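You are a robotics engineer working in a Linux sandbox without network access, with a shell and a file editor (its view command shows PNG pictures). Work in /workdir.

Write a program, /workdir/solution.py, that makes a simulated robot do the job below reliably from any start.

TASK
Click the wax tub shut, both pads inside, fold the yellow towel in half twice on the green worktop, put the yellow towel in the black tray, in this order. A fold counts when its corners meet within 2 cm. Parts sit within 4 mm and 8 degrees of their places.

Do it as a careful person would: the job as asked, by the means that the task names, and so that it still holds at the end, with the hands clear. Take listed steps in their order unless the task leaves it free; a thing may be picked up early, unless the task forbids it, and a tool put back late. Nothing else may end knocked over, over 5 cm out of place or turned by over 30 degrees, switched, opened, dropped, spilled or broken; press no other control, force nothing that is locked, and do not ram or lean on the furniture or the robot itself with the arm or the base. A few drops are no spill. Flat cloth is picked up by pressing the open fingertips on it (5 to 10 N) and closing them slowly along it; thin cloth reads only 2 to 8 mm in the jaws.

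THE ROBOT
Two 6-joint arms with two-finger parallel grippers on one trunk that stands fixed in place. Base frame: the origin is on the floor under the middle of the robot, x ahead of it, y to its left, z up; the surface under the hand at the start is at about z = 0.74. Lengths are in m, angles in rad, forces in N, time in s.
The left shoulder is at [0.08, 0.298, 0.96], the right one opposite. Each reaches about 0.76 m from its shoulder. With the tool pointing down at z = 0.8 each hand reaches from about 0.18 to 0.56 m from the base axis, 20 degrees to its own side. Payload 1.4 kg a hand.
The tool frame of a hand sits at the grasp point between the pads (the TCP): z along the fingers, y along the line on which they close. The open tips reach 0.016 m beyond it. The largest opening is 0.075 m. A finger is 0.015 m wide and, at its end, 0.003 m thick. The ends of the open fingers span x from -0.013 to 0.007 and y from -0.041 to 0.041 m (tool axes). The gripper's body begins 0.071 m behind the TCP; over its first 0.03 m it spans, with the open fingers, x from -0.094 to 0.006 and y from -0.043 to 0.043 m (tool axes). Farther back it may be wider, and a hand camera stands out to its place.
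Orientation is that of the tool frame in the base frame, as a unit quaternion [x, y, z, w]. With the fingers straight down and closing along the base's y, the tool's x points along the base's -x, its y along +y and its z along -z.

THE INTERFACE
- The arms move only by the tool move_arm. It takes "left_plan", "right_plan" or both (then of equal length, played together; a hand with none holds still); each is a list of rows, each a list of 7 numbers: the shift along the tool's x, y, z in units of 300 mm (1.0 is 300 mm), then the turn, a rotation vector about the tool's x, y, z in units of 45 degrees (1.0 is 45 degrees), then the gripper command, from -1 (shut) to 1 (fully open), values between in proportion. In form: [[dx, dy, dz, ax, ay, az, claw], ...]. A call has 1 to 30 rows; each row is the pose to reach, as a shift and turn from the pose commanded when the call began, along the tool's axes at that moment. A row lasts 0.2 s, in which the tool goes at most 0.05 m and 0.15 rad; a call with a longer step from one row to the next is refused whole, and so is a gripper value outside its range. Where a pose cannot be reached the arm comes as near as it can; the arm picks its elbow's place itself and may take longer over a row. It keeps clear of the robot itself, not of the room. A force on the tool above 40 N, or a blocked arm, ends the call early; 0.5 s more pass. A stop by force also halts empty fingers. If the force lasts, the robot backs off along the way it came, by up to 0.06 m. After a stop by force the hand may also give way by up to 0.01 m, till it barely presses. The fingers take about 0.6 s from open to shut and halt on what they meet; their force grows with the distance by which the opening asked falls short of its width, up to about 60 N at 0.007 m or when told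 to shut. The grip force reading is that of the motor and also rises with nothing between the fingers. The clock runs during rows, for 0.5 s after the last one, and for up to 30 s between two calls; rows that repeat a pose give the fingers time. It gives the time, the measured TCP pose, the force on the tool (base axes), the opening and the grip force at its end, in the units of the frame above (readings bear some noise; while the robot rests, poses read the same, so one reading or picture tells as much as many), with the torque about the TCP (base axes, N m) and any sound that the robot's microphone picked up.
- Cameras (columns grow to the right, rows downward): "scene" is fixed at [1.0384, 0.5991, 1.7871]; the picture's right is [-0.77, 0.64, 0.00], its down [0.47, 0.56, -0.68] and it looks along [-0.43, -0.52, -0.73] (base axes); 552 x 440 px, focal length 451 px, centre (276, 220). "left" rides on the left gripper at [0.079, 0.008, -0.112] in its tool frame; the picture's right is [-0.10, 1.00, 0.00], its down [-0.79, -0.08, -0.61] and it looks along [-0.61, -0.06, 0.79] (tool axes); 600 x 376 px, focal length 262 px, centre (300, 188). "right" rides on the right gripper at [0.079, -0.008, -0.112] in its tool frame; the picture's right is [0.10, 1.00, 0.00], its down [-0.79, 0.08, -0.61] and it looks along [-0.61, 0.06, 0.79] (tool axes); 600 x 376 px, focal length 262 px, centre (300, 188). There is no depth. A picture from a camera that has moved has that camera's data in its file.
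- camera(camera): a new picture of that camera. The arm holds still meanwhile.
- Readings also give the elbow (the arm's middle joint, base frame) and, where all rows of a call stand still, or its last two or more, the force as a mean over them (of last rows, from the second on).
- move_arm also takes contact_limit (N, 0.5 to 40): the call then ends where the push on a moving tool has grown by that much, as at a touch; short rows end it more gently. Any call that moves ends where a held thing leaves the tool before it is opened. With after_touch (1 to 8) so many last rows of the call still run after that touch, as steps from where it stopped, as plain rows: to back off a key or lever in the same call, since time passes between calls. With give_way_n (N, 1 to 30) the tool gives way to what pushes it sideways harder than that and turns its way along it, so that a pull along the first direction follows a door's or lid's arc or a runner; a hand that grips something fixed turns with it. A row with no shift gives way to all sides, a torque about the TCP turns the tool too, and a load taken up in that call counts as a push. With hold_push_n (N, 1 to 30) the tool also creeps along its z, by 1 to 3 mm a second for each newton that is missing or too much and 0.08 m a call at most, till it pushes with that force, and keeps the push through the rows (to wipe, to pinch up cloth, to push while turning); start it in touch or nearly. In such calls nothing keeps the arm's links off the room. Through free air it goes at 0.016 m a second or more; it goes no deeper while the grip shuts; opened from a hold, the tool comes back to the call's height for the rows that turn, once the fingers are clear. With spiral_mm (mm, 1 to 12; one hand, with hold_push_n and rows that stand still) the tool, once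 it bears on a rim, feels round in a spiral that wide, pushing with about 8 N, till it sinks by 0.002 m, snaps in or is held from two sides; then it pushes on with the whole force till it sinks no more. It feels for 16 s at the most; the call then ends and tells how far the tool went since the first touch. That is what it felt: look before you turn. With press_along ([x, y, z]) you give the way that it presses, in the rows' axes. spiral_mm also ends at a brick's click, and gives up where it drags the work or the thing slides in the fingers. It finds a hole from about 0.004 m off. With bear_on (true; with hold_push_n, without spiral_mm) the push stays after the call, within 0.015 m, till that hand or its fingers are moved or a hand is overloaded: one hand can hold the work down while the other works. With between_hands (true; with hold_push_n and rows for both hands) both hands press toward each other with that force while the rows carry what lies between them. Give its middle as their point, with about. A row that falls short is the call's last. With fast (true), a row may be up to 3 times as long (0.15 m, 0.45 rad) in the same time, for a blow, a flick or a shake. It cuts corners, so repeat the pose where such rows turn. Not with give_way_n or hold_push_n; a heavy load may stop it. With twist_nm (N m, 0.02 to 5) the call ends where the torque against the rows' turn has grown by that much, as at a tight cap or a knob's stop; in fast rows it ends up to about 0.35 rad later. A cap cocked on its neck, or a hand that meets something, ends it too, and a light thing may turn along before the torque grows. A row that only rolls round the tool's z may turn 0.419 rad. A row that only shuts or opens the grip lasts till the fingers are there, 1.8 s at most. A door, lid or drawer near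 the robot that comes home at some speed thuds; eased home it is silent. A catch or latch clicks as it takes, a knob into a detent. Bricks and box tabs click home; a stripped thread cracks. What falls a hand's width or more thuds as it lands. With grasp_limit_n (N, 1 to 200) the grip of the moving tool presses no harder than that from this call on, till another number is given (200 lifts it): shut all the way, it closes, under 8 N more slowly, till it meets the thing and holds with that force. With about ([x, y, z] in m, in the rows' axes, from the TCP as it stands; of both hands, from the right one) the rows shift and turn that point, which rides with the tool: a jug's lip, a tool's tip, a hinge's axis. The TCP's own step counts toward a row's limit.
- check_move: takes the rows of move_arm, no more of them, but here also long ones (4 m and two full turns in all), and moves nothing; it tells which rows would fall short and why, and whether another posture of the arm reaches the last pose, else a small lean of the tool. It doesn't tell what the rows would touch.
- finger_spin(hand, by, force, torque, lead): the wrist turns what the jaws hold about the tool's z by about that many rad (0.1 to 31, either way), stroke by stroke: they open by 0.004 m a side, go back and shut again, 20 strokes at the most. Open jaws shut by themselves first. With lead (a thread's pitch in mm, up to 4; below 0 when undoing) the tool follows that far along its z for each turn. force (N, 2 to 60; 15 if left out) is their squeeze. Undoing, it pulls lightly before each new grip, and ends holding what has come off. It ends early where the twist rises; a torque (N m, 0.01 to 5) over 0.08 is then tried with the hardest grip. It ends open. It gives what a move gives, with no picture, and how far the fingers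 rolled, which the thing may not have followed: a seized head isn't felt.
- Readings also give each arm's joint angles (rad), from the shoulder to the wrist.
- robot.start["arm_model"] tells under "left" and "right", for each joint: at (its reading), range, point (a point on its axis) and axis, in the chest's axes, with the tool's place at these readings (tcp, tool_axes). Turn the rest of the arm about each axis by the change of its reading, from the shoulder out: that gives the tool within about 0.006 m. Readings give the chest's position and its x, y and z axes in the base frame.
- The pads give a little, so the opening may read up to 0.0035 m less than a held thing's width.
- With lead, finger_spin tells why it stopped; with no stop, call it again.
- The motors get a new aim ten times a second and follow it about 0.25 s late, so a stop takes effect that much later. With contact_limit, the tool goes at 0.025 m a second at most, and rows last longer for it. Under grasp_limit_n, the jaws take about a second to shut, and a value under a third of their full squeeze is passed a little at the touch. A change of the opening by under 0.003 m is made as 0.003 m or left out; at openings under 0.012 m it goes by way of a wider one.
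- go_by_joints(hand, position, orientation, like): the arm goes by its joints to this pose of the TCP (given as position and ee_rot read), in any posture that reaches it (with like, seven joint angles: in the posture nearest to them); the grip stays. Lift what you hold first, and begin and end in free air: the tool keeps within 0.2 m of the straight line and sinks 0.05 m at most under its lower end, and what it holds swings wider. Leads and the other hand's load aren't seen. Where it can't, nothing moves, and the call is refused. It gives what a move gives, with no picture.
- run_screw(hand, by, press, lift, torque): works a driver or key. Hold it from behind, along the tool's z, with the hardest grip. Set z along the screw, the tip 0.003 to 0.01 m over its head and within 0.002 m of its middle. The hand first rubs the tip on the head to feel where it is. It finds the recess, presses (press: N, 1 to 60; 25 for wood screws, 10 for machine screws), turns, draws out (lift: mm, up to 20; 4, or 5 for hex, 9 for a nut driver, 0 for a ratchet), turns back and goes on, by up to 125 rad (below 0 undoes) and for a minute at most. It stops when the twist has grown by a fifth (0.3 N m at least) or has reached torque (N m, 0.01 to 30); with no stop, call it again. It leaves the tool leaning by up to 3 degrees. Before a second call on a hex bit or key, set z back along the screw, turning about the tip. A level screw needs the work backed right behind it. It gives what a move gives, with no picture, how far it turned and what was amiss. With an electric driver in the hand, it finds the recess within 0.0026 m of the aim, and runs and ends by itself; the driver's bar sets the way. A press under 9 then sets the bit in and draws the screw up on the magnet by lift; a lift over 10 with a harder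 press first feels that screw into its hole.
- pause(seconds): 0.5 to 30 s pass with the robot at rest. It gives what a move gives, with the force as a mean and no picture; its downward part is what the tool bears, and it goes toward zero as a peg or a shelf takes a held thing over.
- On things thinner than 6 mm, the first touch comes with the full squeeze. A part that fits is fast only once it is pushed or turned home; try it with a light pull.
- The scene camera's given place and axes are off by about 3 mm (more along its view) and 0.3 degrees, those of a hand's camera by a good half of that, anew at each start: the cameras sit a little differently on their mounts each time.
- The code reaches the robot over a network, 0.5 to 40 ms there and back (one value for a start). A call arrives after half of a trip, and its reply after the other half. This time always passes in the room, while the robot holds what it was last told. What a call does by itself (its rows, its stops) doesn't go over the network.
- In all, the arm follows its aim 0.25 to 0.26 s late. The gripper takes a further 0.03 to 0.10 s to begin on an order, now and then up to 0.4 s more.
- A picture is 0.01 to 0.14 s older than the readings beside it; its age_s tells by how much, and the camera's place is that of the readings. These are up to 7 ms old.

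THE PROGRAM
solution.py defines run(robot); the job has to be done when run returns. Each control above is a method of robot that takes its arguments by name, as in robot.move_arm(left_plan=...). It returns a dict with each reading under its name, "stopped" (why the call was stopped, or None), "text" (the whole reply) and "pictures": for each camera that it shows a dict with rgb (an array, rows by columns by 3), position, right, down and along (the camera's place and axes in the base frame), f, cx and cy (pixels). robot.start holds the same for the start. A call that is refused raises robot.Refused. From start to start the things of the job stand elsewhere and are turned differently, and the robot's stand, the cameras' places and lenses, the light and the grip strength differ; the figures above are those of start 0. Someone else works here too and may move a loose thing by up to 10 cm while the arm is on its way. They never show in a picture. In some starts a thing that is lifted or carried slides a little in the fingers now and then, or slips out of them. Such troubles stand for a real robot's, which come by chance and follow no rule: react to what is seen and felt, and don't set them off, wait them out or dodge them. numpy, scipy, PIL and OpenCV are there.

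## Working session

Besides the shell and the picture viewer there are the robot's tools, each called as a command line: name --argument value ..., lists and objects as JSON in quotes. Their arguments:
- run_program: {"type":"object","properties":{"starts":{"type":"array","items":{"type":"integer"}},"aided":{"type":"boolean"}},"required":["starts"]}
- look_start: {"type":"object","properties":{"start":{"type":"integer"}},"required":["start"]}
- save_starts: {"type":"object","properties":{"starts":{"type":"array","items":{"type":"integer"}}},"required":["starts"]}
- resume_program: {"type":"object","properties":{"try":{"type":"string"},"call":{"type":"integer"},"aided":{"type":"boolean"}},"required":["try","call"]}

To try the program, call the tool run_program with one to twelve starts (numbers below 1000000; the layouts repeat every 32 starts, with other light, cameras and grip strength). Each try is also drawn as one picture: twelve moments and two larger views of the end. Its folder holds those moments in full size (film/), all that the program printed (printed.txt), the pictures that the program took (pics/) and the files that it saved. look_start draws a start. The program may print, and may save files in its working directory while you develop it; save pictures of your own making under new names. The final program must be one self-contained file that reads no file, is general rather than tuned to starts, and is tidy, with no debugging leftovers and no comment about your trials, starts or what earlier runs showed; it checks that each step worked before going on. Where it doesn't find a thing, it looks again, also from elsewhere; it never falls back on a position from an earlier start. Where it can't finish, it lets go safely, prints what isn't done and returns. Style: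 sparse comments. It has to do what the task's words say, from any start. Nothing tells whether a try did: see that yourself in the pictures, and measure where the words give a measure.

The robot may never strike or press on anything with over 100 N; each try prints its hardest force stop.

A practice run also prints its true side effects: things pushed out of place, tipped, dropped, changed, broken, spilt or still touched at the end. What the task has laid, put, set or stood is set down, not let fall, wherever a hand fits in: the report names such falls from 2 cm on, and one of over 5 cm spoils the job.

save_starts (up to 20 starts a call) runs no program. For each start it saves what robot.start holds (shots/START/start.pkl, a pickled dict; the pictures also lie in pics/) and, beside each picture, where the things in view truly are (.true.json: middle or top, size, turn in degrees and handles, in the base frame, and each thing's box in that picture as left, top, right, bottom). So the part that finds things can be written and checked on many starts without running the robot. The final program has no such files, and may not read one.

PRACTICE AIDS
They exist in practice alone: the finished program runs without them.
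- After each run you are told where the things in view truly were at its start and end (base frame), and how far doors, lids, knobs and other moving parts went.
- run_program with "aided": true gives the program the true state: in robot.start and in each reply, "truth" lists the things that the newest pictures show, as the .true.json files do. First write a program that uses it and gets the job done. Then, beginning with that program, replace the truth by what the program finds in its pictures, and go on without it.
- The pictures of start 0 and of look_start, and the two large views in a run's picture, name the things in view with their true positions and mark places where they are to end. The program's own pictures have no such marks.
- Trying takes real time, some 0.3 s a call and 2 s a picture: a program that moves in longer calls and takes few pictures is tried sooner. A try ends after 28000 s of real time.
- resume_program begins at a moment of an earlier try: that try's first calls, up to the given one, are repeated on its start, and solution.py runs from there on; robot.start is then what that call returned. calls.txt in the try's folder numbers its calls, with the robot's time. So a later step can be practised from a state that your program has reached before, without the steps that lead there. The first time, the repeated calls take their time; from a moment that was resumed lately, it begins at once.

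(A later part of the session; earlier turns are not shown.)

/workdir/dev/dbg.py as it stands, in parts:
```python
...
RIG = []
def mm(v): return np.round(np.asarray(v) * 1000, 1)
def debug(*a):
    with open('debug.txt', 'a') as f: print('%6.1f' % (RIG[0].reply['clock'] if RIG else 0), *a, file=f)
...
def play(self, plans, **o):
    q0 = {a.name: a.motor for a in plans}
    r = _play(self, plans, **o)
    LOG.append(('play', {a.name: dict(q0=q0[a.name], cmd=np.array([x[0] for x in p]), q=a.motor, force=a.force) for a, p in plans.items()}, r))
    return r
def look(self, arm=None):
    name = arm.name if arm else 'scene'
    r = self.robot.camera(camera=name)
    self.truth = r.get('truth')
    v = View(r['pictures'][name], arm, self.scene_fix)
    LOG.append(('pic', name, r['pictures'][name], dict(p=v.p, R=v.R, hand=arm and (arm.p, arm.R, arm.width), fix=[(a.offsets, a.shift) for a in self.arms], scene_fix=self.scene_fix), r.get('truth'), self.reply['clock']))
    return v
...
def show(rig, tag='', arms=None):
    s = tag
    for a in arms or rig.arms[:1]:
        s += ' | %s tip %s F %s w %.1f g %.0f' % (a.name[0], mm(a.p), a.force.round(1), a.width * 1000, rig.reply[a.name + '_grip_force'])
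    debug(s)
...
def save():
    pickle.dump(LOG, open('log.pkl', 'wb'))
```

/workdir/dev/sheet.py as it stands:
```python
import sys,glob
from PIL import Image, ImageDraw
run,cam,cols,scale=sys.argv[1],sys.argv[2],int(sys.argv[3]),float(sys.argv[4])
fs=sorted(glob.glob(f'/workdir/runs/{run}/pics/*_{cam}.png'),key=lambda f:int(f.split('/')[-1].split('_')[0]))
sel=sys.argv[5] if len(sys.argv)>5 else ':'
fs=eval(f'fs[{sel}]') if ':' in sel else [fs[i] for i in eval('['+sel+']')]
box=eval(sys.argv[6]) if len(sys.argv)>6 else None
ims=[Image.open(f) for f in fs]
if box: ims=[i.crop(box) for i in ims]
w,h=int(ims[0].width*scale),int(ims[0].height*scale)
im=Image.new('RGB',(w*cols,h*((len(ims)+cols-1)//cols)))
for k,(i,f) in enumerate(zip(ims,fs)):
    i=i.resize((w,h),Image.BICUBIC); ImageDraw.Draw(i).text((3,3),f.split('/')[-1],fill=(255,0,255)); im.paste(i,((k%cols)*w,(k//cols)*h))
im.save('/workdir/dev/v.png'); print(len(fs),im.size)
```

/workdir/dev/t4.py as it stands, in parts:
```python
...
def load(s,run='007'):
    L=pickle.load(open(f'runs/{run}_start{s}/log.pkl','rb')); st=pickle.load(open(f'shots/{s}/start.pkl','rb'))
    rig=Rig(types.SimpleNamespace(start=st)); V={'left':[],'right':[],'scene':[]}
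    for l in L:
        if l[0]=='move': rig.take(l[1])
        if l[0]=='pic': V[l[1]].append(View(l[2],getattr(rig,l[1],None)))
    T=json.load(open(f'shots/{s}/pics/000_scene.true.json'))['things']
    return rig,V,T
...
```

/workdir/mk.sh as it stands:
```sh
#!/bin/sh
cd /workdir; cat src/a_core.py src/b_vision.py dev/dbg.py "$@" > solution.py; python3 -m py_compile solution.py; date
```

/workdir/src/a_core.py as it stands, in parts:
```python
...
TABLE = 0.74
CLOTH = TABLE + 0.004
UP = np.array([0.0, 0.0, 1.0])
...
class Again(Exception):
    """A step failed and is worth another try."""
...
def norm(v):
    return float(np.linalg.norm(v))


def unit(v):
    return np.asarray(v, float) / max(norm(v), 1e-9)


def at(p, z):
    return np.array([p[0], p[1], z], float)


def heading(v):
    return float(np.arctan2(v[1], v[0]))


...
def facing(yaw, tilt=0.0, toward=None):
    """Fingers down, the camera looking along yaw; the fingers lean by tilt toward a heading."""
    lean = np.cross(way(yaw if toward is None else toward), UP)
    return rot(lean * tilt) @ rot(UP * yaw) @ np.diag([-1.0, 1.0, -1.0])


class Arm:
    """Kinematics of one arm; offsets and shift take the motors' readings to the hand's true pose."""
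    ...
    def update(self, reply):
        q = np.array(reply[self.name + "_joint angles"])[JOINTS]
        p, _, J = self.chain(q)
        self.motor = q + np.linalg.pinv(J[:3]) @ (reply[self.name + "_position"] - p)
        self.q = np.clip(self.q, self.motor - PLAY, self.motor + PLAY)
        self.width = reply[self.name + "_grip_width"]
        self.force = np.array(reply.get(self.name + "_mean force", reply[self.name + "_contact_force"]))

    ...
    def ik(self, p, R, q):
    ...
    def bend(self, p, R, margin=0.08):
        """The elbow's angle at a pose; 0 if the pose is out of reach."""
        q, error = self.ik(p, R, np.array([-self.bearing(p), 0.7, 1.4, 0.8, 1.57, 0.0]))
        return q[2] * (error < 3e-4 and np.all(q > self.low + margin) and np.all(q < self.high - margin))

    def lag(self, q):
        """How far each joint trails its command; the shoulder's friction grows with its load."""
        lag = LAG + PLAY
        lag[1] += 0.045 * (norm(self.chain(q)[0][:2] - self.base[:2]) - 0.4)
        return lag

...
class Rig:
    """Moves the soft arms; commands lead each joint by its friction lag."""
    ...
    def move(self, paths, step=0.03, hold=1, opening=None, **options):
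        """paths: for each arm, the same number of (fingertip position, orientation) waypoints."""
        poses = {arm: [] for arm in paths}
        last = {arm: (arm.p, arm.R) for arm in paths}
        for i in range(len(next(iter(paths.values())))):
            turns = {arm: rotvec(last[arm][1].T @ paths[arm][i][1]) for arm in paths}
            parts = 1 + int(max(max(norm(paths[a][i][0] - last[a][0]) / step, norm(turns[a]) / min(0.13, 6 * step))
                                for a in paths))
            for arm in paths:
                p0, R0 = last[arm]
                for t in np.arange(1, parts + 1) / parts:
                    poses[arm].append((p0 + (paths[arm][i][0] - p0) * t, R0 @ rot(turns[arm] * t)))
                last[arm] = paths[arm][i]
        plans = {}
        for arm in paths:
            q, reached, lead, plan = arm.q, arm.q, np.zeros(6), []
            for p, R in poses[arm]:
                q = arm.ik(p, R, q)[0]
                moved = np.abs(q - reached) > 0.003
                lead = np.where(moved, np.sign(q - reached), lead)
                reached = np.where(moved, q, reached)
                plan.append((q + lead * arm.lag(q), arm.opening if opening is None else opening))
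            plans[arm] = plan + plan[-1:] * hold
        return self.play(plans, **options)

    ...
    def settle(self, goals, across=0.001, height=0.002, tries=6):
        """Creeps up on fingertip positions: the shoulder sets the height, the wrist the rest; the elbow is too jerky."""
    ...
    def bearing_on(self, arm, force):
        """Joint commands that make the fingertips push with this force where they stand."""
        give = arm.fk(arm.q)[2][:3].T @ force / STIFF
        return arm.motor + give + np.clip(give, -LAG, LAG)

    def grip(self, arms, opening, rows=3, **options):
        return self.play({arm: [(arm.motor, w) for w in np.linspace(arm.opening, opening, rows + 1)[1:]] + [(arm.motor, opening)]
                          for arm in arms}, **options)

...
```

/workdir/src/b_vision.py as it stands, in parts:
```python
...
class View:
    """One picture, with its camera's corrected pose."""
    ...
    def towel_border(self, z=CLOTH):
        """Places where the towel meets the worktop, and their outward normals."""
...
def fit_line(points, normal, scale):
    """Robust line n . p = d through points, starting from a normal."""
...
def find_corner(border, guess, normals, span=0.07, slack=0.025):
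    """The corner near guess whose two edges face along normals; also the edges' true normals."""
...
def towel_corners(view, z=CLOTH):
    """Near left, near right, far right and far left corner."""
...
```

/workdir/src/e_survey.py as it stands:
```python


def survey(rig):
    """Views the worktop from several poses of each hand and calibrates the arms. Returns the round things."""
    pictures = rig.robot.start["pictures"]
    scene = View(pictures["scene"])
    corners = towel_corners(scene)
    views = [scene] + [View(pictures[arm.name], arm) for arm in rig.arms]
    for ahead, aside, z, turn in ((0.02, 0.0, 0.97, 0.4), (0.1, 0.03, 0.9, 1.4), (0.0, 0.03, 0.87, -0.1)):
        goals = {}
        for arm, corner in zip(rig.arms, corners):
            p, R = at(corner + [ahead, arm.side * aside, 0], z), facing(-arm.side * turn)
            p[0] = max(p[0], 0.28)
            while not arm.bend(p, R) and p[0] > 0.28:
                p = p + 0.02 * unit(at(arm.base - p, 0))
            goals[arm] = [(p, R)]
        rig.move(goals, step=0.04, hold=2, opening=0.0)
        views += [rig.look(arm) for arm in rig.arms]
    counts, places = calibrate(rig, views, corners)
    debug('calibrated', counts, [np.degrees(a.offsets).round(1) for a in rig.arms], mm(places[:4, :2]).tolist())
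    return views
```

View /workdir/dev/v.png

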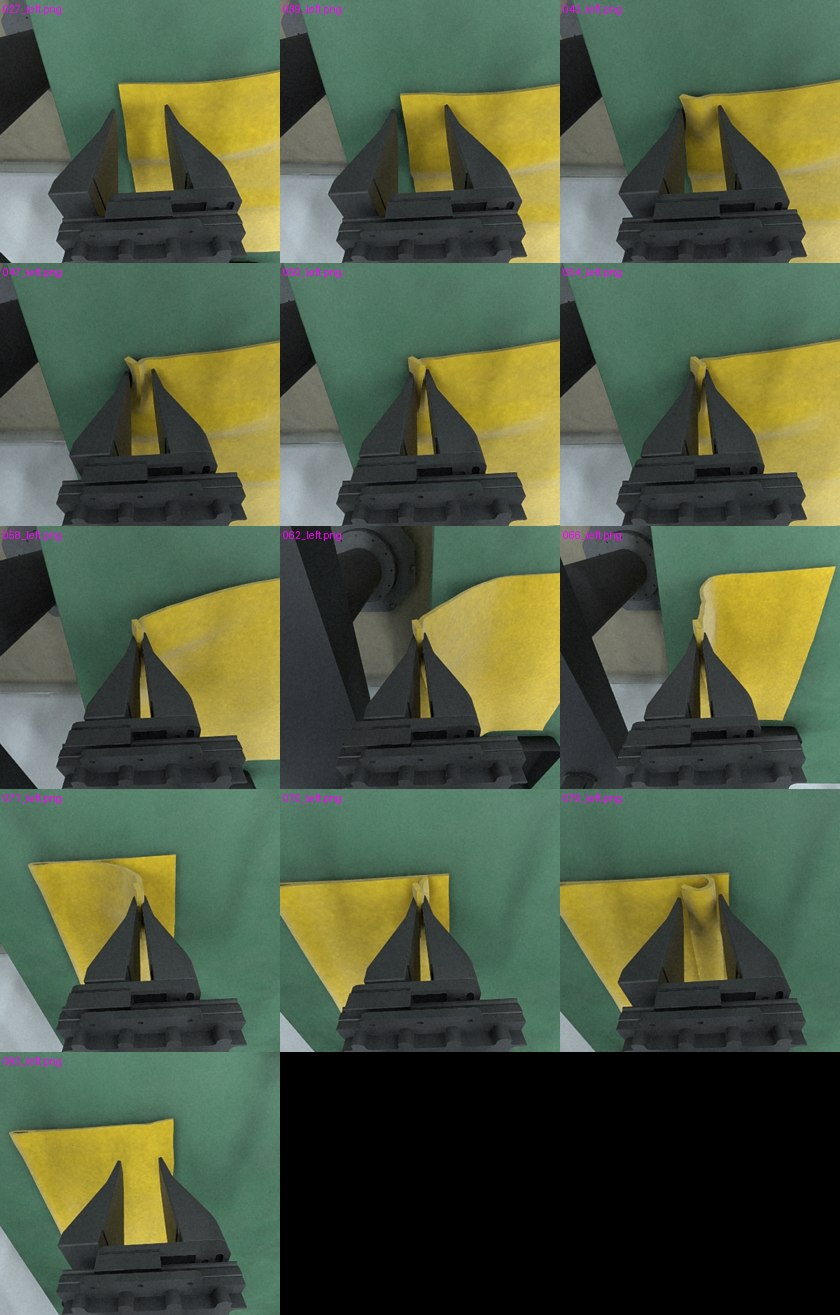

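```bash
cd /workdir && cut -d' ' -f4 runs/014_start26/calls.txt | sort | uniq -c; python3 - <<'E'
import json
L=[]
for s in range(32):
    T=json.load(open(f'shots/{s}/pics/000_scene.true.json'))['things']
    tw=[t for t in T if 'towel' in t['name']][0]
    L.append([round(x,3) for x in tw['own_corners'][0][:2]+tw['own_corners'][2][:2]])
open('dev/dbg.py','a').write('''
LAYOUTS = %s
def which(robot):
    C = towel_corners(View(robot.start['pictures']['scene']))
    return int(np.argmin(np.linalg.norm(np.array(LAYOUTS) - np.r_[C[0, :2], C[2, :2]], axis=1)))
class Counted:
    def __init__(self, robot, n=0): self.r, self.n, self.start, self.Refused = robot, n, robot.start, robot.Refused
    def __getattr__(self, name):
        def call(**k):
            self.n += name != 'check_move'
            return getattr(self.r, name)(**k)
        return call
def mark(rig, name, **state):
    robot, rig.robot = rig.robot, None
    pickle.dump(dict(n=robot.n, rig={k: v for k, v in rig.__dict__.items() if k not in ('left', 'right', 'arms')}, arms=[a.__dict__ for a in rig.arms], state=state), open('state_%%s.pkl' %% name, 'wb'))
    rig.robot = robot
    debug('MARK', name, robot.n)
def restore(robot, path):
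    S = pickle.load(open(path, 'rb'))
    rig = Rig.__new__(Rig); rig.__dict__.update(S['rig'])
    rig.arms = rig.left, rig.right = Arm.__new__(Arm), Arm.__new__(Arm)
    for a, d in zip(rig.arms, S['arms']): a.__dict__.update(d)
    rig.robot = Counted(robot, S['n']); RIG[:] = [rig]
    return rig, S['state']
def shots(rig, tag, arms=None, scene=True):
    show(rig, tag, arms or rig.arms)
    for a in arms or rig.arms: rig.look(a)
    if scene: rig.look()
    return tw(rig, tag)
''' % L)
E
cat > dev/f1.py <<'E'

PARS = {2: dict(bite=(0.022, 0.03), end=(0.03, 0.035)), 0: dict(bite=(0.015, 0.04), end=(0.025, 0.045)), 20: dict(bite=(0.03, 0.018), end=(0.035, 0.025))}
def pinch(rig, spots, force=7):
    rig.move({a: [(at(p, TABLE + 0.014), R)] for a, (p, R) in spots.items()}, step=0.01)
    rig.settle({a: at(p, TABLE + 0.014) for a, (p, R) in spots.items()}, across=0.0015, height=0.004); show(rig, 'settled', list(spots))
    rig.move({a: [(at(p, TABLE - 0.002), R)] for a, (p, R) in spots.items()}, step=0.005); show(rig, 'down', list(spots))
    rig.play({a: [(rig.bearing_on(a, -force * UP), a.opening)] * 2 for a in spots}); shots(rig, 'pressed', list(spots), False)
    for _ in range(4):
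        stop = rig.play({a: [(a.sent, w) for w in np.linspace(a.opening, 0, 9)[1:]] for a in spots}, grasp_limit_n=200); show(rig, 'closing', list(spots))
        if not stop: break
        for a in spots: a.opening = a.width
        rig.play({a: [(rig.bearing_on(a, -force * UP), a.opening)] * 2 for a in spots})
    shots(rig, 'shut', list(spots), False)
def first(rig, P):
    L, Rr = rig.arms
    C = towel_corners(rig.look())
    left = unit(at(C[0] + C[3] - C[1] - C[2], 0)); ahead = np.cross(left, UP); yaw = heading(ahead)
    cor = {L: C[0], Rr: C[1]}; bite = dict(zip(rig.arms, P['bite'])); end = dict(zip(rig.arms, P['end']))
    R = {a: facing(yaw - a.side * np.pi / 2) for a in rig.arms}
    spot = lambda a: cor[a] + ahead * (bite[a] - 0.006) / 2 - left * a.side * 0.015
    for z in (0.06, 0.025):
        rig.move({a: [(at(spot(a), TABLE + z), R[a])] for a in rig.arms}); 
        rig.play({a: [(a.sent, bite[a] + 0.006)] for a in rig.arms})
        for a in rig.arms:
            f = find_corner(rig.look(a).towel_border(), cor[a], [-ahead, left * a.side]); debug(a.name, mm(cor[a]), f and mm(f[0]))
            if f: cor[a] = f[0]
    tw(rig)
    pinch(rig, {a: (spot(a), R[a]) for a in rig.arms})
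    start = {a: a.p for a in rig.arms}
    rig.move({a: [(at(start[a], TABLE + 0.04), R[a])] for a in rig.arms}, step=0.015); shots(rig, 'lift')
    back = (C[2:, 0].mean() - 0.51) - 0.09
    rig.move({a: [(at(start[a] - ahead * back + left * a.side * 0.005, TABLE + 0.15), R[a])] for a in rig.arms}, step=0.02); T = shots(rig, 'drag')
    far = {L: T[3], Rr: T[2]}
    left = unit(at(T[3] - T[2], 0)); ahead = np.cross(left, UP); yaw = heading(ahead)
    def pose(a, s, h): return at(far[a] + ahead * s - left * a.side * 0.015, TABLE + h), facing(yaw - a.side * np.pi / 2, 0.15 * np.clip(1 + s / 0.15, 0, 1), yaw)
    rig.move({a: [pose(a, -0.19, 0.15), pose(a, -0.12, 0.095), pose(a, -0.075, 0.05)] for a in rig.arms}, step=0.02); shots(rig, 'over')
    rig.move({a: [pose(a, -end[a] - 0.012, 0.022), pose(a, -end[a], 0.019)] for a in rig.arms}, step=0.008); shots(rig, 'down')
    mark(rig, 'down', far=T, P=P)
    rig.grip(rig.arms, 0.035, rows=4); shots(rig, 'open')
    rig.move({a: [pose(a, 0.02, 0.02)] for a in rig.arms}, step=0.012); shots(rig, 'combed')
    rig.move({a: [pose(a, 0.0, 0.09)] for a in rig.arms}, step=0.02); shots(rig, 'up')
    mark(rig, 'folded', far=T)
def run(robot):
    rig = Rig(Counted(robot))
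    try:
        survey(rig)
        first(rig, PARS[which(robot)])
    finally:
        save()
E
./mk.sh src/e_survey.py dev/f1.py
```

```text
     76 camera
    109 move_arm
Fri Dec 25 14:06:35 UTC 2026
```

run_program --starts '[2,0,20]' --aided true

```text
start 2: the program ran to its end; ended at 51 s after 56 calls; force stops 0; side effects: none; picture: runs/015_start2/film.png
truly, at the start (base frame, m): wax tub middle [0.426, 0.425, 0.772], turned 135.0 degrees; wax pad middle [0.539, 0.415, 0.748], turned 43.0 degrees; wax pad middle [0.638, 0.208, 0.748], turned -52.0 degrees; tub lid middle [0.418, 0.275, 0.747], turned 55.0 degrees; yellow towel middle [0.516, -0.048, 0.744], its own corners [[0.322, 0.102, 0.744], [0.357, -0.24, 0.743], [0.712, -0.206, 0.745], [0.673, 0.147, 0.744]], 98% lying open; green worktop top [0.602, -0.05, 0.74], turned -90.0 degrees; black tray top [0.46, -0.4, 0.744], turned -90.0 degrees
truly, at the end (base frame, m): wax tub middle [0.426, 0.425, 0.772], turned 135.0 degrees; wax pad middle [0.539, 0.415, 0.748], turned 43.0 degrees; wax pad middle [0.638, 0.208, 0.748], turned -52.0 degrees; tub lid middle [0.418, 0.275, 0.747], turned 55.0 degrees; yellow towel middle [0.446, -0.057, 0.746], its own corners [[0.51, 0.124, 0.749], [0.532, -0.219, 0.757], [0.559, -0.228, 0.745], [0.536, 0.127, 0.744]], 55% lying open; green worktop top [0.602, -0.05, 0.74], turned -90.0 degrees; black tray top [0.46, -0.4, 0.744], turned -90.0 degrees; black tray middle [0.46, -0.4, 0.76], turned -90.0 degrees

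start 0: the program ran to its end; ended at 56 s after 60 calls; force stops 0; side effects: wax towel is still touched; picture: runs/015_start0/film.png
truly, at the start (base frame, m): wax tub middle [0.521, 0.421, 0.772], turned -122.0 degrees; wax pad middle [0.546, 0.19, 0.748], turned -23.0 degrees; wax pad middle [0.328, 0.356, 0.748], turned 1.0 degrees; tub lid middle [0.442, 0.222, 0.747], turned 128.0 degrees; yellow towel middle [0.498, -0.047, 0.744], its own corners [[0.304, 0.104, 0.744], [0.338, -0.238, 0.743], [0.693, -0.206, 0.745], [0.656, 0.147, 0.744]], 97% lying open; green worktop top [0.602, -0.05, 0.74], turned -90.0 degrees; black tray top [0.46, -0.4, 0.744], turned -90.0 degrees
truly, at the end (base frame, m): wax tub middle [0.521, 0.421, 0.772], turned -122.0 degrees; wax pad middle [0.546, 0.19, 0.748], turned -23.0 degrees; wax pad middle [0.328, 0.356, 0.748], turned 1.0 degrees; tub lid middle [0.442, 0.222, 0.747], turned 128.0 degrees; yellow towel middle [0.455, -0.105, 0.748], its own corners [[0.356, 0.056, 0.748], [0.544, -0.237, 0.767], [0.552, -0.267, 0.768], [0.6, 0.066, 0.743]], 59% lying open; green worktop top [0.602, -0.05, 0.74], turned -90.0 degrees; black tray middle [0.46, -0.4, 0.76], turned -90.0 degrees

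start 20: the program ran to its end; ended at 52 s after 56 calls; force stops 0; side effects: wax towel is still touched; picture: runs/015_start20/film.png
truly, at the start (base frame, m): wax tub middle [0.353, 0.288, 0.772], turned -43.0 degrees; wax pad middle [0.306, 0.179, 0.748], turned -144.0 degrees; wax pad middle [0.528, 0.341, 0.748], turned 2.0 degrees; tub lid middle [0.339, 0.379, 0.747], turned -93.0 degrees; yellow towel middle [0.458, -0.028, 0.744], its own corners [[0.264, 0.123, 0.744], [0.298, -0.219, 0.743], [0.653, -0.187, 0.745], [0.616, 0.166, 0.744]], 97% lying open; green worktop top [0.552, -0.05, 0.74], turned -90.0 degrees; black tray top [0.41, -0.4, 0.744], turned -90.0 degrees; black tray middle [0.41, -0.4, 0.76], turned -90.0 degrees
truly, at the end (base frame, m): wax tub middle [0.353, 0.288, 0.772], turned -43.0 degrees; wax pad middle [0.306, 0.179, 0.748], turned -144.0 degrees; wax pad middle [0.528, 0.341, 0.748], turned 2.0 degrees; tub lid middle [0.339, 0.379, 0.747], turned -93.0 degrees; yellow towel middle [0.436, 0.011, 0.75], its own corners [[0.516, 0.166, 0.758], [0.272, -0.078, 0.743], [0.559, -0.175, 0.746], [0.528, 0.181, 0.743]], 58% lying open; green worktop top [0.552, -0.05, 0.74], turned -90.0 degrees; black tray middle [0.41, -0.4, 0.76], turned -90.0 degrees
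```

```bash
cd /workdir; for s in 2 0 20; do echo == $s; cut -c1-190 runs/015_start$s/debug.txt | grep -v TEXT; done; python3 dev/sheet.py 015_start2 left 4 0.7 '5:' '(100,0,500,376)'
```

```text
== 2
   8.4 calibrated [np.int64(21), np.int64(18)] [array([0.5, 0.1, 0.8, 3. , 1.1, 2.2]), array([ 0.2,  0.1,  0.5, -0.3, -1.6, -0.8])] [[317.8, 100.9], [353.0, -243.5], [711.3, -209.3], [670.6,
  15.2 left [316.1  98.8 744. ] [317.5  98.9 744. ]
  15.2 right [ 352.1 -241.6  744. ] [ 354.  -243.7  744. ]
  17.4 left [317.5  98.9 744. ] [317.3  99.3 744. ]
  17.4 right [ 354.  -243.7  744. ] [ 353.7 -244.2  744. ]
  17.4    TOWEL  [[322, 102, 744], [357, -240, 743], [712, -206, 745], [673, 147, 744]] 0.757 0.98
  20.2 settled | l tip [326.5  83.9 753. ] F [0.6 0.1 0.2] w 27.9 g 0 | r tip [ 364.1 -227.7  753.6] F [0.  0.6 0.6] w 35.9 g 0
  21.7 down | l tip [327.8  82.5 747.9] F [-1.4 -0.4  7.9] w 27.9 g 0 | r tip [ 361.7 -228.8  742.4] F [-0.3  0.7  5.1] w 35.9 g 0
  22.6 pressed | l tip [327.   82.2 747.6] F [-0.5 -0.7  8.6] w 27.9 g 0 | r tip [ 360.7 -228.8  741.2] F [ 0.8  0.7 10.7] w 35.9 g 0
  22.6    TOWEL pressed [[322, 101, 744], [356, -240, 743], [712, -206, 745], [673, 147, 744]] 0.758 0.98
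  30.2 closing | l tip [328.9  84.6 747.4] F [-0.6  0.3 10.3] w 2.7 g 50 | r tip [ 368.4 -227.   741.1] F [0.1 0.1 9.8] w 4.8 g 10
  30.2 shut | l tip [328.9  84.6 747.4] F [-0.6  0.3 10.3] w 2.7 g 50 | r tip [ 368.4 -227.   741.1] F [0.1 0.1 9.8] w 4.8 g 10
  30.2    TOWEL shut [[332, 110, 748], [374, -237, 743], [705, -210, 745], [671, 147, 744]] 0.752 0.97
  31.8 lift | l tip [329.3  84.7 778.4] F [ 0.3  0.  -1.5] w 2.7 g 50 | r tip [ 369.4 -226.1  779.4] F [-0.3  0.1 -1.8] w 4.2 g 6
  31.8    TOWEL lift [[331, 106, 768], [372, -235, 782], [699, -213, 745], [666, 145, 743]] 0.786 0.95
  34.2 drag | l tip [239.8  79.3 890. ] F [ 0.6  0.6 -1.6] w 2.7 g 50 | r tip [ 279.9 -241.5  888.7] F [ 2.4  0.8 -0.1] w 4.2 g 5
  34.2    TOWEL drag [[239, 101, 879], [281, -249, 891], [556, -228, 745], [520, 129, 744]] 0.893 0.8
  38.3 over | l tip [443.4 104.  786.8] F [-4.6  0.8  0.6] w 2.5 g 50 | r tip [ 477.2 -216.9  786.5] F [-2.8  0.7  0.3] w 2.3 g 50
  38.3    TOWEL over [[444, 126, 777], [479, -228, 789], [556, -228, 745], [520, 129, 744]] 0.791 0.58
  40.7 down | l tip [485.6 106.8 757.3] F [-4.4  1.3  0.6] w 2.5 g 50 | r tip [ 510.9 -214.3  755.7] F [-4.2 -1.   1.2] w 2.3 g 50
  40.7    TOWEL down [[486, 129, 748], [514, -226, 758], [561, -226, 745], [527, 127, 744]] 0.764 0.54
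  40.7 MARK down 44
  47.5 open | l tip [486.4 107.4 757.8] F [ 1.6 -1.1  0.1] w 34.7 g 0 | r tip [ 510.6 -214.4  755.4] F [ 2.2  1.  -0. ] w 34.4 g 0
  47.5    TOWEL open [[487, 126, 750], [524, -216, 770], [560, -227, 745], [518, 129, 744]] 0.77 0.55
  49.6 combed | l tip [539.8 115.6 757. ] F [-5.5  1.9  1. ] w 34.7 g 0 | r tip [ 571.1 -210.1  756.6] F [-5.  -1.6 -0.3] w 34.4 g 0
  49.6    TOWEL combed [[511, 124, 749], [532, -219, 757], [559, -228, 745], [536, 127, 744]] 0.761 0.55
  51.2 up | l tip [521.6 114.1 828.9] F [ 5.4 -3.1 -0.1] w 34.7 g 0 | r tip [ 554.3 -214.1  829.4] F [ 4.9  2.  -0.5] w 34.4 g 0
  51.2    TOWEL up [[510, 124, 749], [532, -219, 757], [559, -228, 745], [536, 127, 744]] 0.761 0.55
  51.2 MARK folded 56
== 0
   8.3 calibrated [np.int64(21), np.int64(15)] [array([-0.1,  0.3,  0.5, -2.5, -2.6, -2. ]), array([ 0.1,  0.5,  0.6,  0. , -1. ,  1. ])] [[300.8, 104.9], [333.0, -238.3], [687.2, -208.3], [
  15.0 left [299.1 101.8 744. ] [299.1 104.2 744. ]
  15.0 right [ 332.  -238.4  744. ] [ 331.9 -238.   744. ]
  16.9 left [299.1 104.2 744. ] [298.7 105.1 744. ]
  16.9 right [ 331.9 -238.   744. ] [ 331.8 -239.3  744. ]
  16.9    TOWEL  [[304, 104, 744], [338, -238, 743], [693, -206, 745], [656, 147, 744]] 0.757 0.97
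  22.3 settled | l tip [305.2  90.3 753.1] F [-0.2  0.6  0.4] w 20.9 g 0 | r tip [ 346.  -223.1  752.9] F [-1.4  0.   0.7] w 45.5 g 0
  23.8 down | l tip [303.8  91.7 747.3] F [-2.4  1.3  7.5] w 20.9 g 0 | r tip [ 343.1 -224.3  739.9] F [-0.9 -0.1  4.8] w 45.5 g 0
  24.7 pressed | l tip [303.3  92.  747. ] F [-0.4 -1.4  9.7] w 20.9 g 0 | r tip [ 342.3 -224.   738.8] F [-0.7  0.2  9.3] w 45.5 g 0
  24.7    TOWEL pressed [[304, 104, 742], [338, -238, 743], [693, -206, 745], [656, 147, 744]] 0.757 0.97
  27.6 STOP stopped in row 5 (left hand): the held thing left the tool; the commanded pose is now the measured one
  27.6 closing | l tip [304.7  92.7 747.4] F [ 0.5 -0.1  9.6] w 8.1 g 2 | r tip [ 350.5 -223.   738.8] F [ 0.6 -0.   9. ] w 15.7 g 0
  33.4 closing | l tip [302.7  94.3 746.8] F [ 0.8 -0.5 11.3] w 0.0 g 46 | r tip [ 352.4 -222.1  737.6] F [ 0.2  0.2 11. ] w 3.8 g 60
  33.4 shut | l tip [302.7  94.3 746.8] F [ 0.8 -0.5 11.3] w 0.0 g 46 | r tip [ 352.4 -222.1  737.6] F [ 0.2  0.2 11. ] w 3.8 g 60
  33.4    TOWEL shut [[303, 105, 741], [359, -234, 742], [685, -210, 745], [656, 147, 743]] 0.756 0.97
  35.0 lift | l tip [302.2  93.7 779.4] F [ 0.6 -0.3 -0.8] w 0.0 g 46 | r tip [ 353.4 -222.6  778.5] F [-1.  -0.1 -1.2] w 3.8 g 60
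  35.0    TOWEL lift [[304, 107, 744], [358, -234, 782], [682, -212, 745], [657, 146, 743]] 0.796 0.97
  37.1 drag | l tip [230.8  92.  888.6] F [-0.2  0.8 -1.1] w 0.0 g 46 | r tip [ 283.8 -234.8  889.2] F [-0.1  0.  -2.4] w 3.8 g 60
  37.1    TOWEL drag [[244, 48, 744], [285, -245, 892], [557, -267, 765], [601, 66, 743]] 0.906 0.83
  42.1 over | l tip [490.6  81.3 753.7] F [-0.5  0.   1.1] w 0.0 g 46 | r tip [ 478.5 -240.4  783.7] F [-4.5 -1.3  0.3] w 3.8 g 60
  42.1    TOWEL over [[338, 62, 748], [479, -252, 788], [555, -267, 768], [600, 66, 743]] 0.802 0.61
  45.4 STOP stopped in row 13 (left hand): the arm was blocked (hand on something outside); the commanded pose is now the measured one
  45.4 down | l tip [480.3  94.1 739.8] F [0.8 0.  4.3] w 0.0 g 46 | r tip [ 502.2 -242.8  752.7] F [2.4 0.6 0. ] w 3.8 g 60
  45.4    TOWEL down [[356, 56, 748], [502, -256, 756], [552, -267, 767], [599, 66, 743]] 0.771 0.59
  45.4 MARK down 48
  52.2 open | l tip [470.5  94.  746.9] F [ 0.2 -2.9  7.5] w 34.8 g 0 | r tip [ 501.3 -243.5  752. ] F [ 1.   0.2 -0.4] w 34.8 g 0
  52.2    TOWEL open [[356, 56, 748], [517, -234, 789], [552, -267, 768], [600, 66, 743]] 0.789 0.59
  54.1 STOP stopped in row 7 (left hand): the arm was blocked (hand on something outside); the commanded pose is now the measured one
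  54.1 combed | l tip [469.4  94.1 748.2] F [ 2.  -2.2  5.1] w 34.8 g 0 | r tip [ 525.8 -246.   752. ] F [ 3.4  0.7 -0.8] w 34.8 g 0
  54.1    TOWEL combed [[356, 56, 748], [541, -238, 768], [552, -267, 768], [600, 66, 743]] 0.769 0.59
  56.1 STOP stopped in row 7 (left hand): the arm was blocked (hand on something outside); the commanded pose is now the measured one
  56.1 up | l tip [469.3  94.3 748.2] F [ 1.3 -2.8  4.2] w 34.8 g 0 | r tip [ 544.9 -247.9  803.2] F [2.7 0.  0.1] w 34.8 g 0
  56.1    TOWEL up [[356, 56, 748], [544, -237, 767], [552, -267, 768], [600, 66, 743]] 0.769 0.59
  56.1 MARK folded 60
== 20
   8.1 calibrated [np.int64(23), np.int64(18)] [array([-0.1,  0.2,  0.8, -0.1, -1.1, -0.6]), array([ 0.2,  0.1,  0.4, -1.3,  0.6, -0.9])] [[260.6, 124.8], [293.9, -219.8], [649.2, -189.1], [
  15.1 left [261.3 121.2 744. ] [259.  122.8 744. ]
  15.1 right [ 294.1 -217.8  744. ] [ 295.5 -219.4  744. ]
  16.9 left [259.  122.8 744. ] [259.3 122.9 744. ]
  16.9 right [ 295.5 -219.4  744. ] [ 295.8 -219.3  744. ]
  16.9    TOWEL  [[264, 123, 744], [298, -219, 743], [653, -187, 745], [616, 166, 744]] 0.757 0.97
  20.1 settled | l tip [271.9 109.4 753.6] F [-1.  -0.4 -0.6] w 36.0 g 0 | r tip [ 298.8 -204.1  753.9] F [-0.1  1.  -0.3] w 24.0 g 0
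  21.7 down | l tip [273.6 107.6 747.2] F [-0.8  0.6  9.5] w 35.9 g 0 | r tip [ 295.9 -205.8  742.2] F [-1.5 -0.4  7.6] w 23.9 g 0
  22.6 pressed | l tip [273.2 107.6 747.1] F [-1.1 -2.  10.2] w 35.9 g 0 | r tip [ 294.9 -206.4  741.9] F [1.  0.6 9.1] w 24.0 g 0
  22.6    TOWEL pressed [[264, 123, 745], [297, -220, 743], [653, -187, 745], [616, 166, 744]] 0.757 0.98
  30.7 closing | l tip [281.  108.4 747.2] F [ 0.2 -0.2 10.1] w 4.0 g 53 | r tip [ 296.3 -206.3  741.7] F [ 0.9  0.5 10.1] w 0.0 g 41
  30.7 shut | l tip [281.  108.4 747.2] F [ 0.2 -0.2 10.1] w 4.0 g 53 | r tip [ 296.3 -206.3  741.7] F [ 0.9  0.5 10.1] w 0.0 g 41
  30.7    TOWEL shut [[283, 118, 754], [299, -221, 741], [652, -188, 745], [610, 168, 743]] 0.755 0.97
  32.3 lift | l tip [280.6 108.7 779.3] F [-0.1  0.1 -1.4] w 3.8 g 53 | r tip [ 297.4 -206.1  780.1] F [-0.7 -0.3 -1.1] w 0.0 g 41
  32.3    TOWEL lift [[282, 117, 786], [297, -220, 743], [653, -187, 745], [605, 169, 744]] 0.787 0.97
  34.3 drag | l tip [252.  111.8 889.2] F [ 0.7  0.  -2. ] w 3.8 g 53 | r tip [ 267.1 -214.8  890.2] F [ 0.   0.1 -1.6] w 0.0 g 41
  34.3    TOWEL drag [[251, 120, 896], [255, -175, 743], [612, -148, 745], [512, 196, 744]] 0.897 0.84
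  38.8 over | l tip [440.5 159.3 789.1] F [-2.8  0.9 -0.3] w 3.8 g 53 | r tip [ 534.9 -154.   786. ] F [-3.  -1.1  0.8] w 0.0 g 41
  38.8    TOWEL over [[439, 166, 797], [262, -113, 743], [610, -148, 744], [511, 196, 744]] 0.798 0.66
  41.2 down | l tip [476.3 168.7 757.8] F [-5.4  1.   1.2] w 3.8 g 53 | r tip [ 582.5 -140.3  756.1] F [-7.3 -2.8  0.7] w 0.0 g 41
  41.2    TOWEL down [[474, 175, 766], [274, -77, 743], [609, -149, 745], [519, 194, 744]] 0.776 0.61
  41.2 MARK down 44
  47.7 open | l tip [478.1 168.3 757.8] F [ 0.2 -0.   0.2] w 34.9 g 0 | r tip [ 581.6 -140.7  755.1] F [-1.3 -0.5  0. ] w 34.7 g 0
  47.7    TOWEL open [[477, 179, 771], [272, -79, 743], [609, -149, 745], [519, 194, 744]] 0.777 0.62
  50.5 STOP stopped in row 8 (right hand): the arm was blocked; the commanded pose is now the measured one
  50.5 combed | l tip [533.2 185.8 759.5] F [-0.5 -0.4 -0.4] w 34.9 g 0 | r tip [ 576.  -149.1  740.3] F [1.2 0.7 5.3] w 34.6 g 0
  50.5    TOWEL combed [[511, 174, 757], [272, -78, 743], [597, -155, 746], [519, 194, 744]] 0.777 0.61
  52.3 up | l tip [515.3 181.6 828. ] F [-0.1  1.  -1.6] w 34.9 g 0 | r tip [ 536.2 -165.2  741.5] F [5.1 2.9 9. ] w 34.8 g 0
  52.3    TOWEL up [[516, 166, 758], [272, -78, 743], [559, -175, 746], [528, 181, 743]] 0.778 0.58
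  52.3 MARK folded 56
10 (1120, 789)
```

View /workdir/dev/v.png

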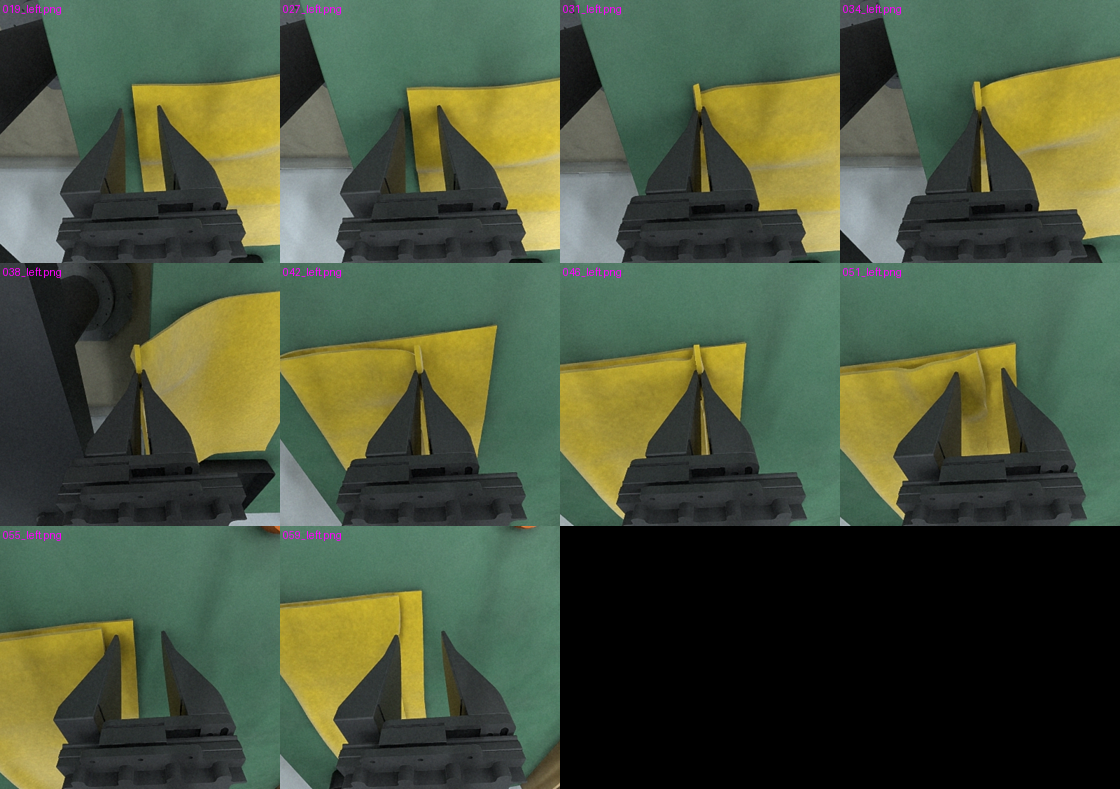

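```bash
cd /workdir && python3 dev/sheet.py 015_start2 right 3 0.75 '7,8,9,10,11,12,13,14' '(100,0,600,260)' && cp dev/v.png dev/v2.png && python3 dev/sheet.py 015_start20 left 3 0.75 '7,8,9,10,11,12,13,14' '(0,0,500,260)' && python3 -c "
from PIL import Image
a,b=Image.open('dev/v2.png'),Image.open('dev/v.png'); c=Image.new('RGB',(a.width,a.height+b.height)); c.paste(a,(0,0)); c.paste(b,(0,a.height)); c.save('dev/v.png')"
```

```text
8 (1125, 585)
8 (1125, 585)
```

View /workdir/dev/v.png

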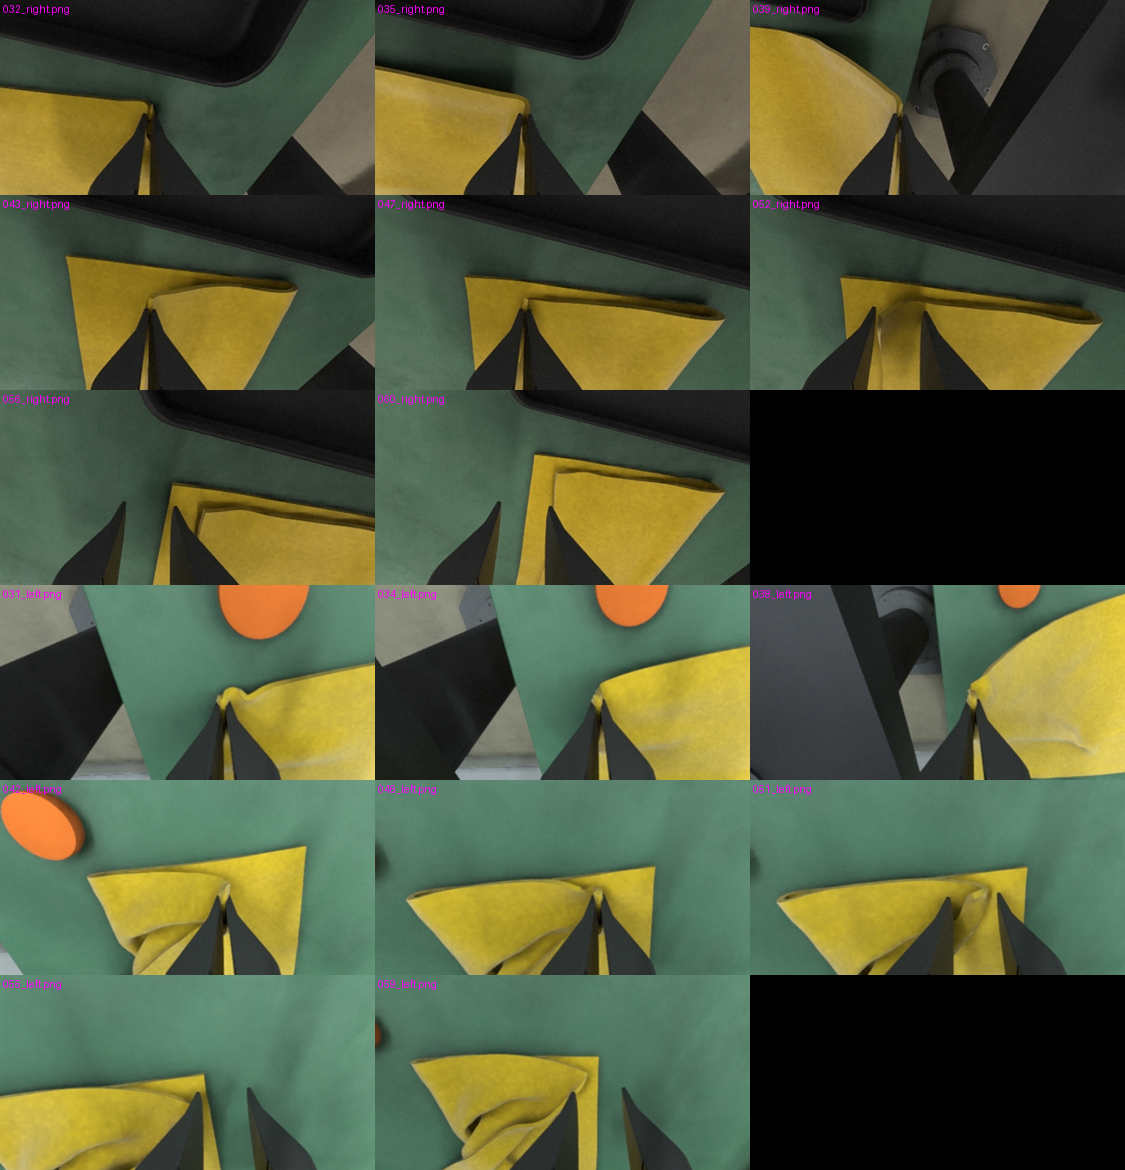

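```bash
cd /workdir && python3 - <<'E'
s=open('src/a_core.py').read()
s=s.replace("""                q = arm.ik(p, R, q)[0]
                moved =""","""                q, error = arm.ik(p, R, q)
                if error > 0.02:
                    raise Again("a place is out of reach")
                moved =""")
s=s.replace("""    def lag(self, q):""","""    def leaning(self, p, yaw, toward):
        \"\"\"The most upright orientation in which the arm gets to p without stretching.\"\"\"
        for tilt in np.radians(np.arange(0, 41, 4)):
            if self.bend(p, facing(yaw, tilt, toward)) > 0.8:
                break
        return facing(yaw, tilt, toward)

    def lag(self, q):""")
open('src/a_core.py','w').write(s)
E
cat > src/d_towel.py <<'E'


def edge_line(border, point, normal, half=0.06, slack=0.03):
    """The stretch of outline near a point that faces along normal: its point abreast of that one, and its normal."""
    places, out = border
    for slack in (slack, 0.006):
        offset = places - point
        near = (out @ normal > 0.85) & (np.abs(offset @ normal) < slack) & (np.abs(offset @ np.cross(UP, normal)) < half)
        if near.sum() < 10 or np.ptp(places[near] @ np.cross(UP, normal)) < 0.015:
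            return None
        found, d = fit_line(places[near], normal, 0.001)
        point = point + normal * (d - point @ found) / (normal @ found)
    return point, found


class Hold:
    """A hand's hold on an edge of the cloth; inward leads from that edge across the cloth."""

    def __init__(self, arm, edge, inward, yaw):
        self.arm, self.edge, self.inward, self.yaw = arm, edge, inward, yaw
        self.target = None
        self.radius = 0.14

    def pose(self, p):
        return p, self.arm.leaning(p, self.yaw, heading(self.inward))

    def arc(self, half, degrees):
        """A pose on the arc round the place where the fold is to lie."""
        angle = np.radians(degrees)
        hinge = at(self.target - self.inward * half, TABLE)
        return self.pose(hinge + self.radius * (self.inward * np.cos(angle) + UP * np.sin(angle)))


class Towel:
    def __init__(self, rig):
        self.rig = rig
        self.size = 0.356

    def pinch(self, holds, bite, force=7):
        """Presses one finger on the cloth and the other on the worktop beside it, and shuts them slowly."""
        rig, arms = self.rig, [hold.arm for hold in holds]
        spots = {h.arm: h.edge + h.inward * (bite - 0.006) / 2 for h in holds}
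        turns = {h.arm: facing(h.yaw) for h in holds}
        rig.move({a: [(at(spots[a], TABLE + 0.022), turns[a])] for a in arms}, step=0.012, opening=bite + 0.006)
        rig.settle({a: at(spots[a], TABLE + 0.022) for a in arms}, across=0.0015, height=0.005)
        show(rig, 'settled', arms)
        rig.move({a: [(at(spots[a], TABLE - 0.002), turns[a])] for a in arms}, step=0.005)
        for _ in range(4):
            rig.play({a: [(rig.bearing_on(a, -force * UP), a.opening)] * 2 for a in arms})
            shots(rig, 'pressed', arms, False)
            stop = rig.play({a: [(a.sent, w) for w in np.linspace(a.opening, 0, 9)[1:]] for a in arms}, grasp_limit_n=200)
            show(rig, 'closing', arms)
            if not stop:
                break
            for arm in arms:
                arm.opening = arm.width
        rig.grip(arms, 0.0, rows=1); show(rig, 'shut', arms)
        rig.move({a: [(at(a.p, TABLE + 0.035), a.R)] for a in arms}, step=0.012)
        shots(rig, 'lift', arms, False)

    def overhang(self, hold, thickness):
        """How far the held edge would lie beyond the opposite one, reckoned from where the fold is."""
        view = self.rig.look(hold.arm)
        far = edge_line(view.towel_border(TABLE + thickness), at(hold.target, TABLE + thickness), hold.inward)
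        radius = thickness + 0.003
        hinge = at(hold.target - hold.inward * self.size / 2, TABLE + radius)
        fold = edge_line(view.towel_border(TABLE + radius), hinge, -hold.inward, 0.08, 0.05)
        if not far or not fold:
            return None
        # The outline is where the line of sight grazes the fold's rounding.
        sight = view.p - fold[0]
        middle = fold[0] + hold.inward * radius * np.hypot(sight @ hold.inward, sight[2]) / sight[2]
        hold.target = far[0]
        over = self.size - 2 * (far[0] - middle) @ hold.inward - np.pi * (radius - thickness / 2)
        debug('overhang', hold.arm.name, mm(over), 'radius', mm(hold.radius), 'far', mm(far[0]), 'fold', mm(middle), 'skew %.1f' % np.degrees(np.cross(far[1], -fold[1])[2]))
        return over

    def lay(self, holds, thickness):
        rig, half = self.rig, self.size / 2
        angles = (90, 65, 42, 22, 9)
        for _ in range(5):
            rig.move({h.arm: [h.arc(half, a) for a in angles] for h in holds}, step=0.02)
            overs = [self.overhang(h, thickness) for h in holds]
            show(rig, 'laid', [h.arm for h in holds]); tw(rig)
            if max(map(abs, overs)) < 0.004:
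                return
            angles = (25, 45, 75, 100, 65, 42, 22, 9) if max(overs) > 0.004 else (25, 42, 22, 9)
            rig.move({h.arm: [h.arc(half, a) for a in angles[:-3]] for h in holds}, step=0.025, hold=0)
            angles = angles[-3:]
            for hold, over in zip(holds, overs):
                hold.radius -= over * P.get('gain', 0.7)

    def first_fold(self):
        rig = self.rig
        corners = towel_corners(rig.look())
        left = unit(at(corners[0] + corners[3] - corners[1] - corners[2], 0))
        ahead = np.cross(left, UP)
        holds = [Hold(arm, corner - left * arm.side * 0.015, ahead, heading(-left * arm.side)) for arm, corner in zip(rig.arms, corners)]
        for z in (0.07, 0.035):
            rig.move({h.arm: [h.pose(at(h.edge + ahead * 0.012, TABLE + z))] for h in holds}, opening=0.034, hold=2)
            for h in holds:
                side = left * h.arm.side
                found = find_corner(rig.look(h.arm).towel_border(), h.edge + side * 0.015, [-ahead, side])
                if found:
                    h.edge = found[0] - side * 0.015
        tw(rig)
        self.pinch(holds, P['bite'])
        middle = (holds[0].edge + holds[1].edge) / 2
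        middle = middle + ahead * (P['far'] - 0.265 - middle[0])
        rig.move({h.arm: [h.pose(at(middle + left * h.arm.side * (self.size / 2 - 0.017), TABLE + 0.17))] for h in holds}, step=0.02)
        shots(rig, 'drag', scene=False)
        for h in holds:
            h.target = at(h.arm.p + ahead * 0.27, CLOTH)
        rig.move({h.arm: [h.arc(self.size / 2, 90)] for h in holds}, step=0.02)
        for h in holds:
            side = left * h.arm.side
            found = find_corner(rig.look(h.arm).towel_border(), h.target + side * 0.015, [ahead, side], 0.12, 0.05)
            debug('far', mm(h.target), found and mm(found[0]))
            h.target = found[0] - side * 0.015
        tw(rig)
        left = unit(holds[0].target - holds[1].target)
        for h in holds:
            h.inward, h.yaw = np.cross(left, UP), heading(-left * h.arm.side)
        self.lay(holds, 0.004)
        mark(rig, 'down', holds=[{k: v for k, v in h.__dict__.items() if k != 'arm'} for h in holds])
        self.release(holds)

    def release(self, holds):
        rig, arms = self.rig, [hold.arm for hold in holds]
        rig.grip(arms, P['open'], rows=2); shots(rig, 'open', arms, False)
        rig.move({h.arm: [h.pose(h.arm.p + h.inward * s + UP * z) for s, z in P['comb']] for h in holds}, step=0.012); shots(rig, 'combed', arms, False)
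        rig.move({h.arm: [h.pose(at(h.arm.p - h.inward * 0.04, TABLE + 0.1))] for h in holds}); shots(rig, 'up', arms)
E
cat > dev/f2.py <<'E'

PARS = {2: dict(bite=0.028, far=0.51, open=0.035, comb=[(0.04, 0.015)]), 0: dict(bite=0.028, far=0.51, open=0.025, comb=[(0.01, 0.04)]), 20: dict(bite=0.034, far=0.51, open=0.035, comb=[(0.045, 0.003)]),
 28: dict(bite=0.028, far=0.53, open=0.025, comb=[(0.025, 0.025)])}
P = {}
def run(robot):
    rig = Rig(Counted(robot)); P.update(PARS[which(robot)])
    try:
        survey(rig)
        Towel(rig).first_fold()
        mark(rig, 'folded')
    finally:
        save()
E
./mk.sh src/d_towel.py src/e_survey.py dev/f2.py
```

```text
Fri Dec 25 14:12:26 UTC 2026
```

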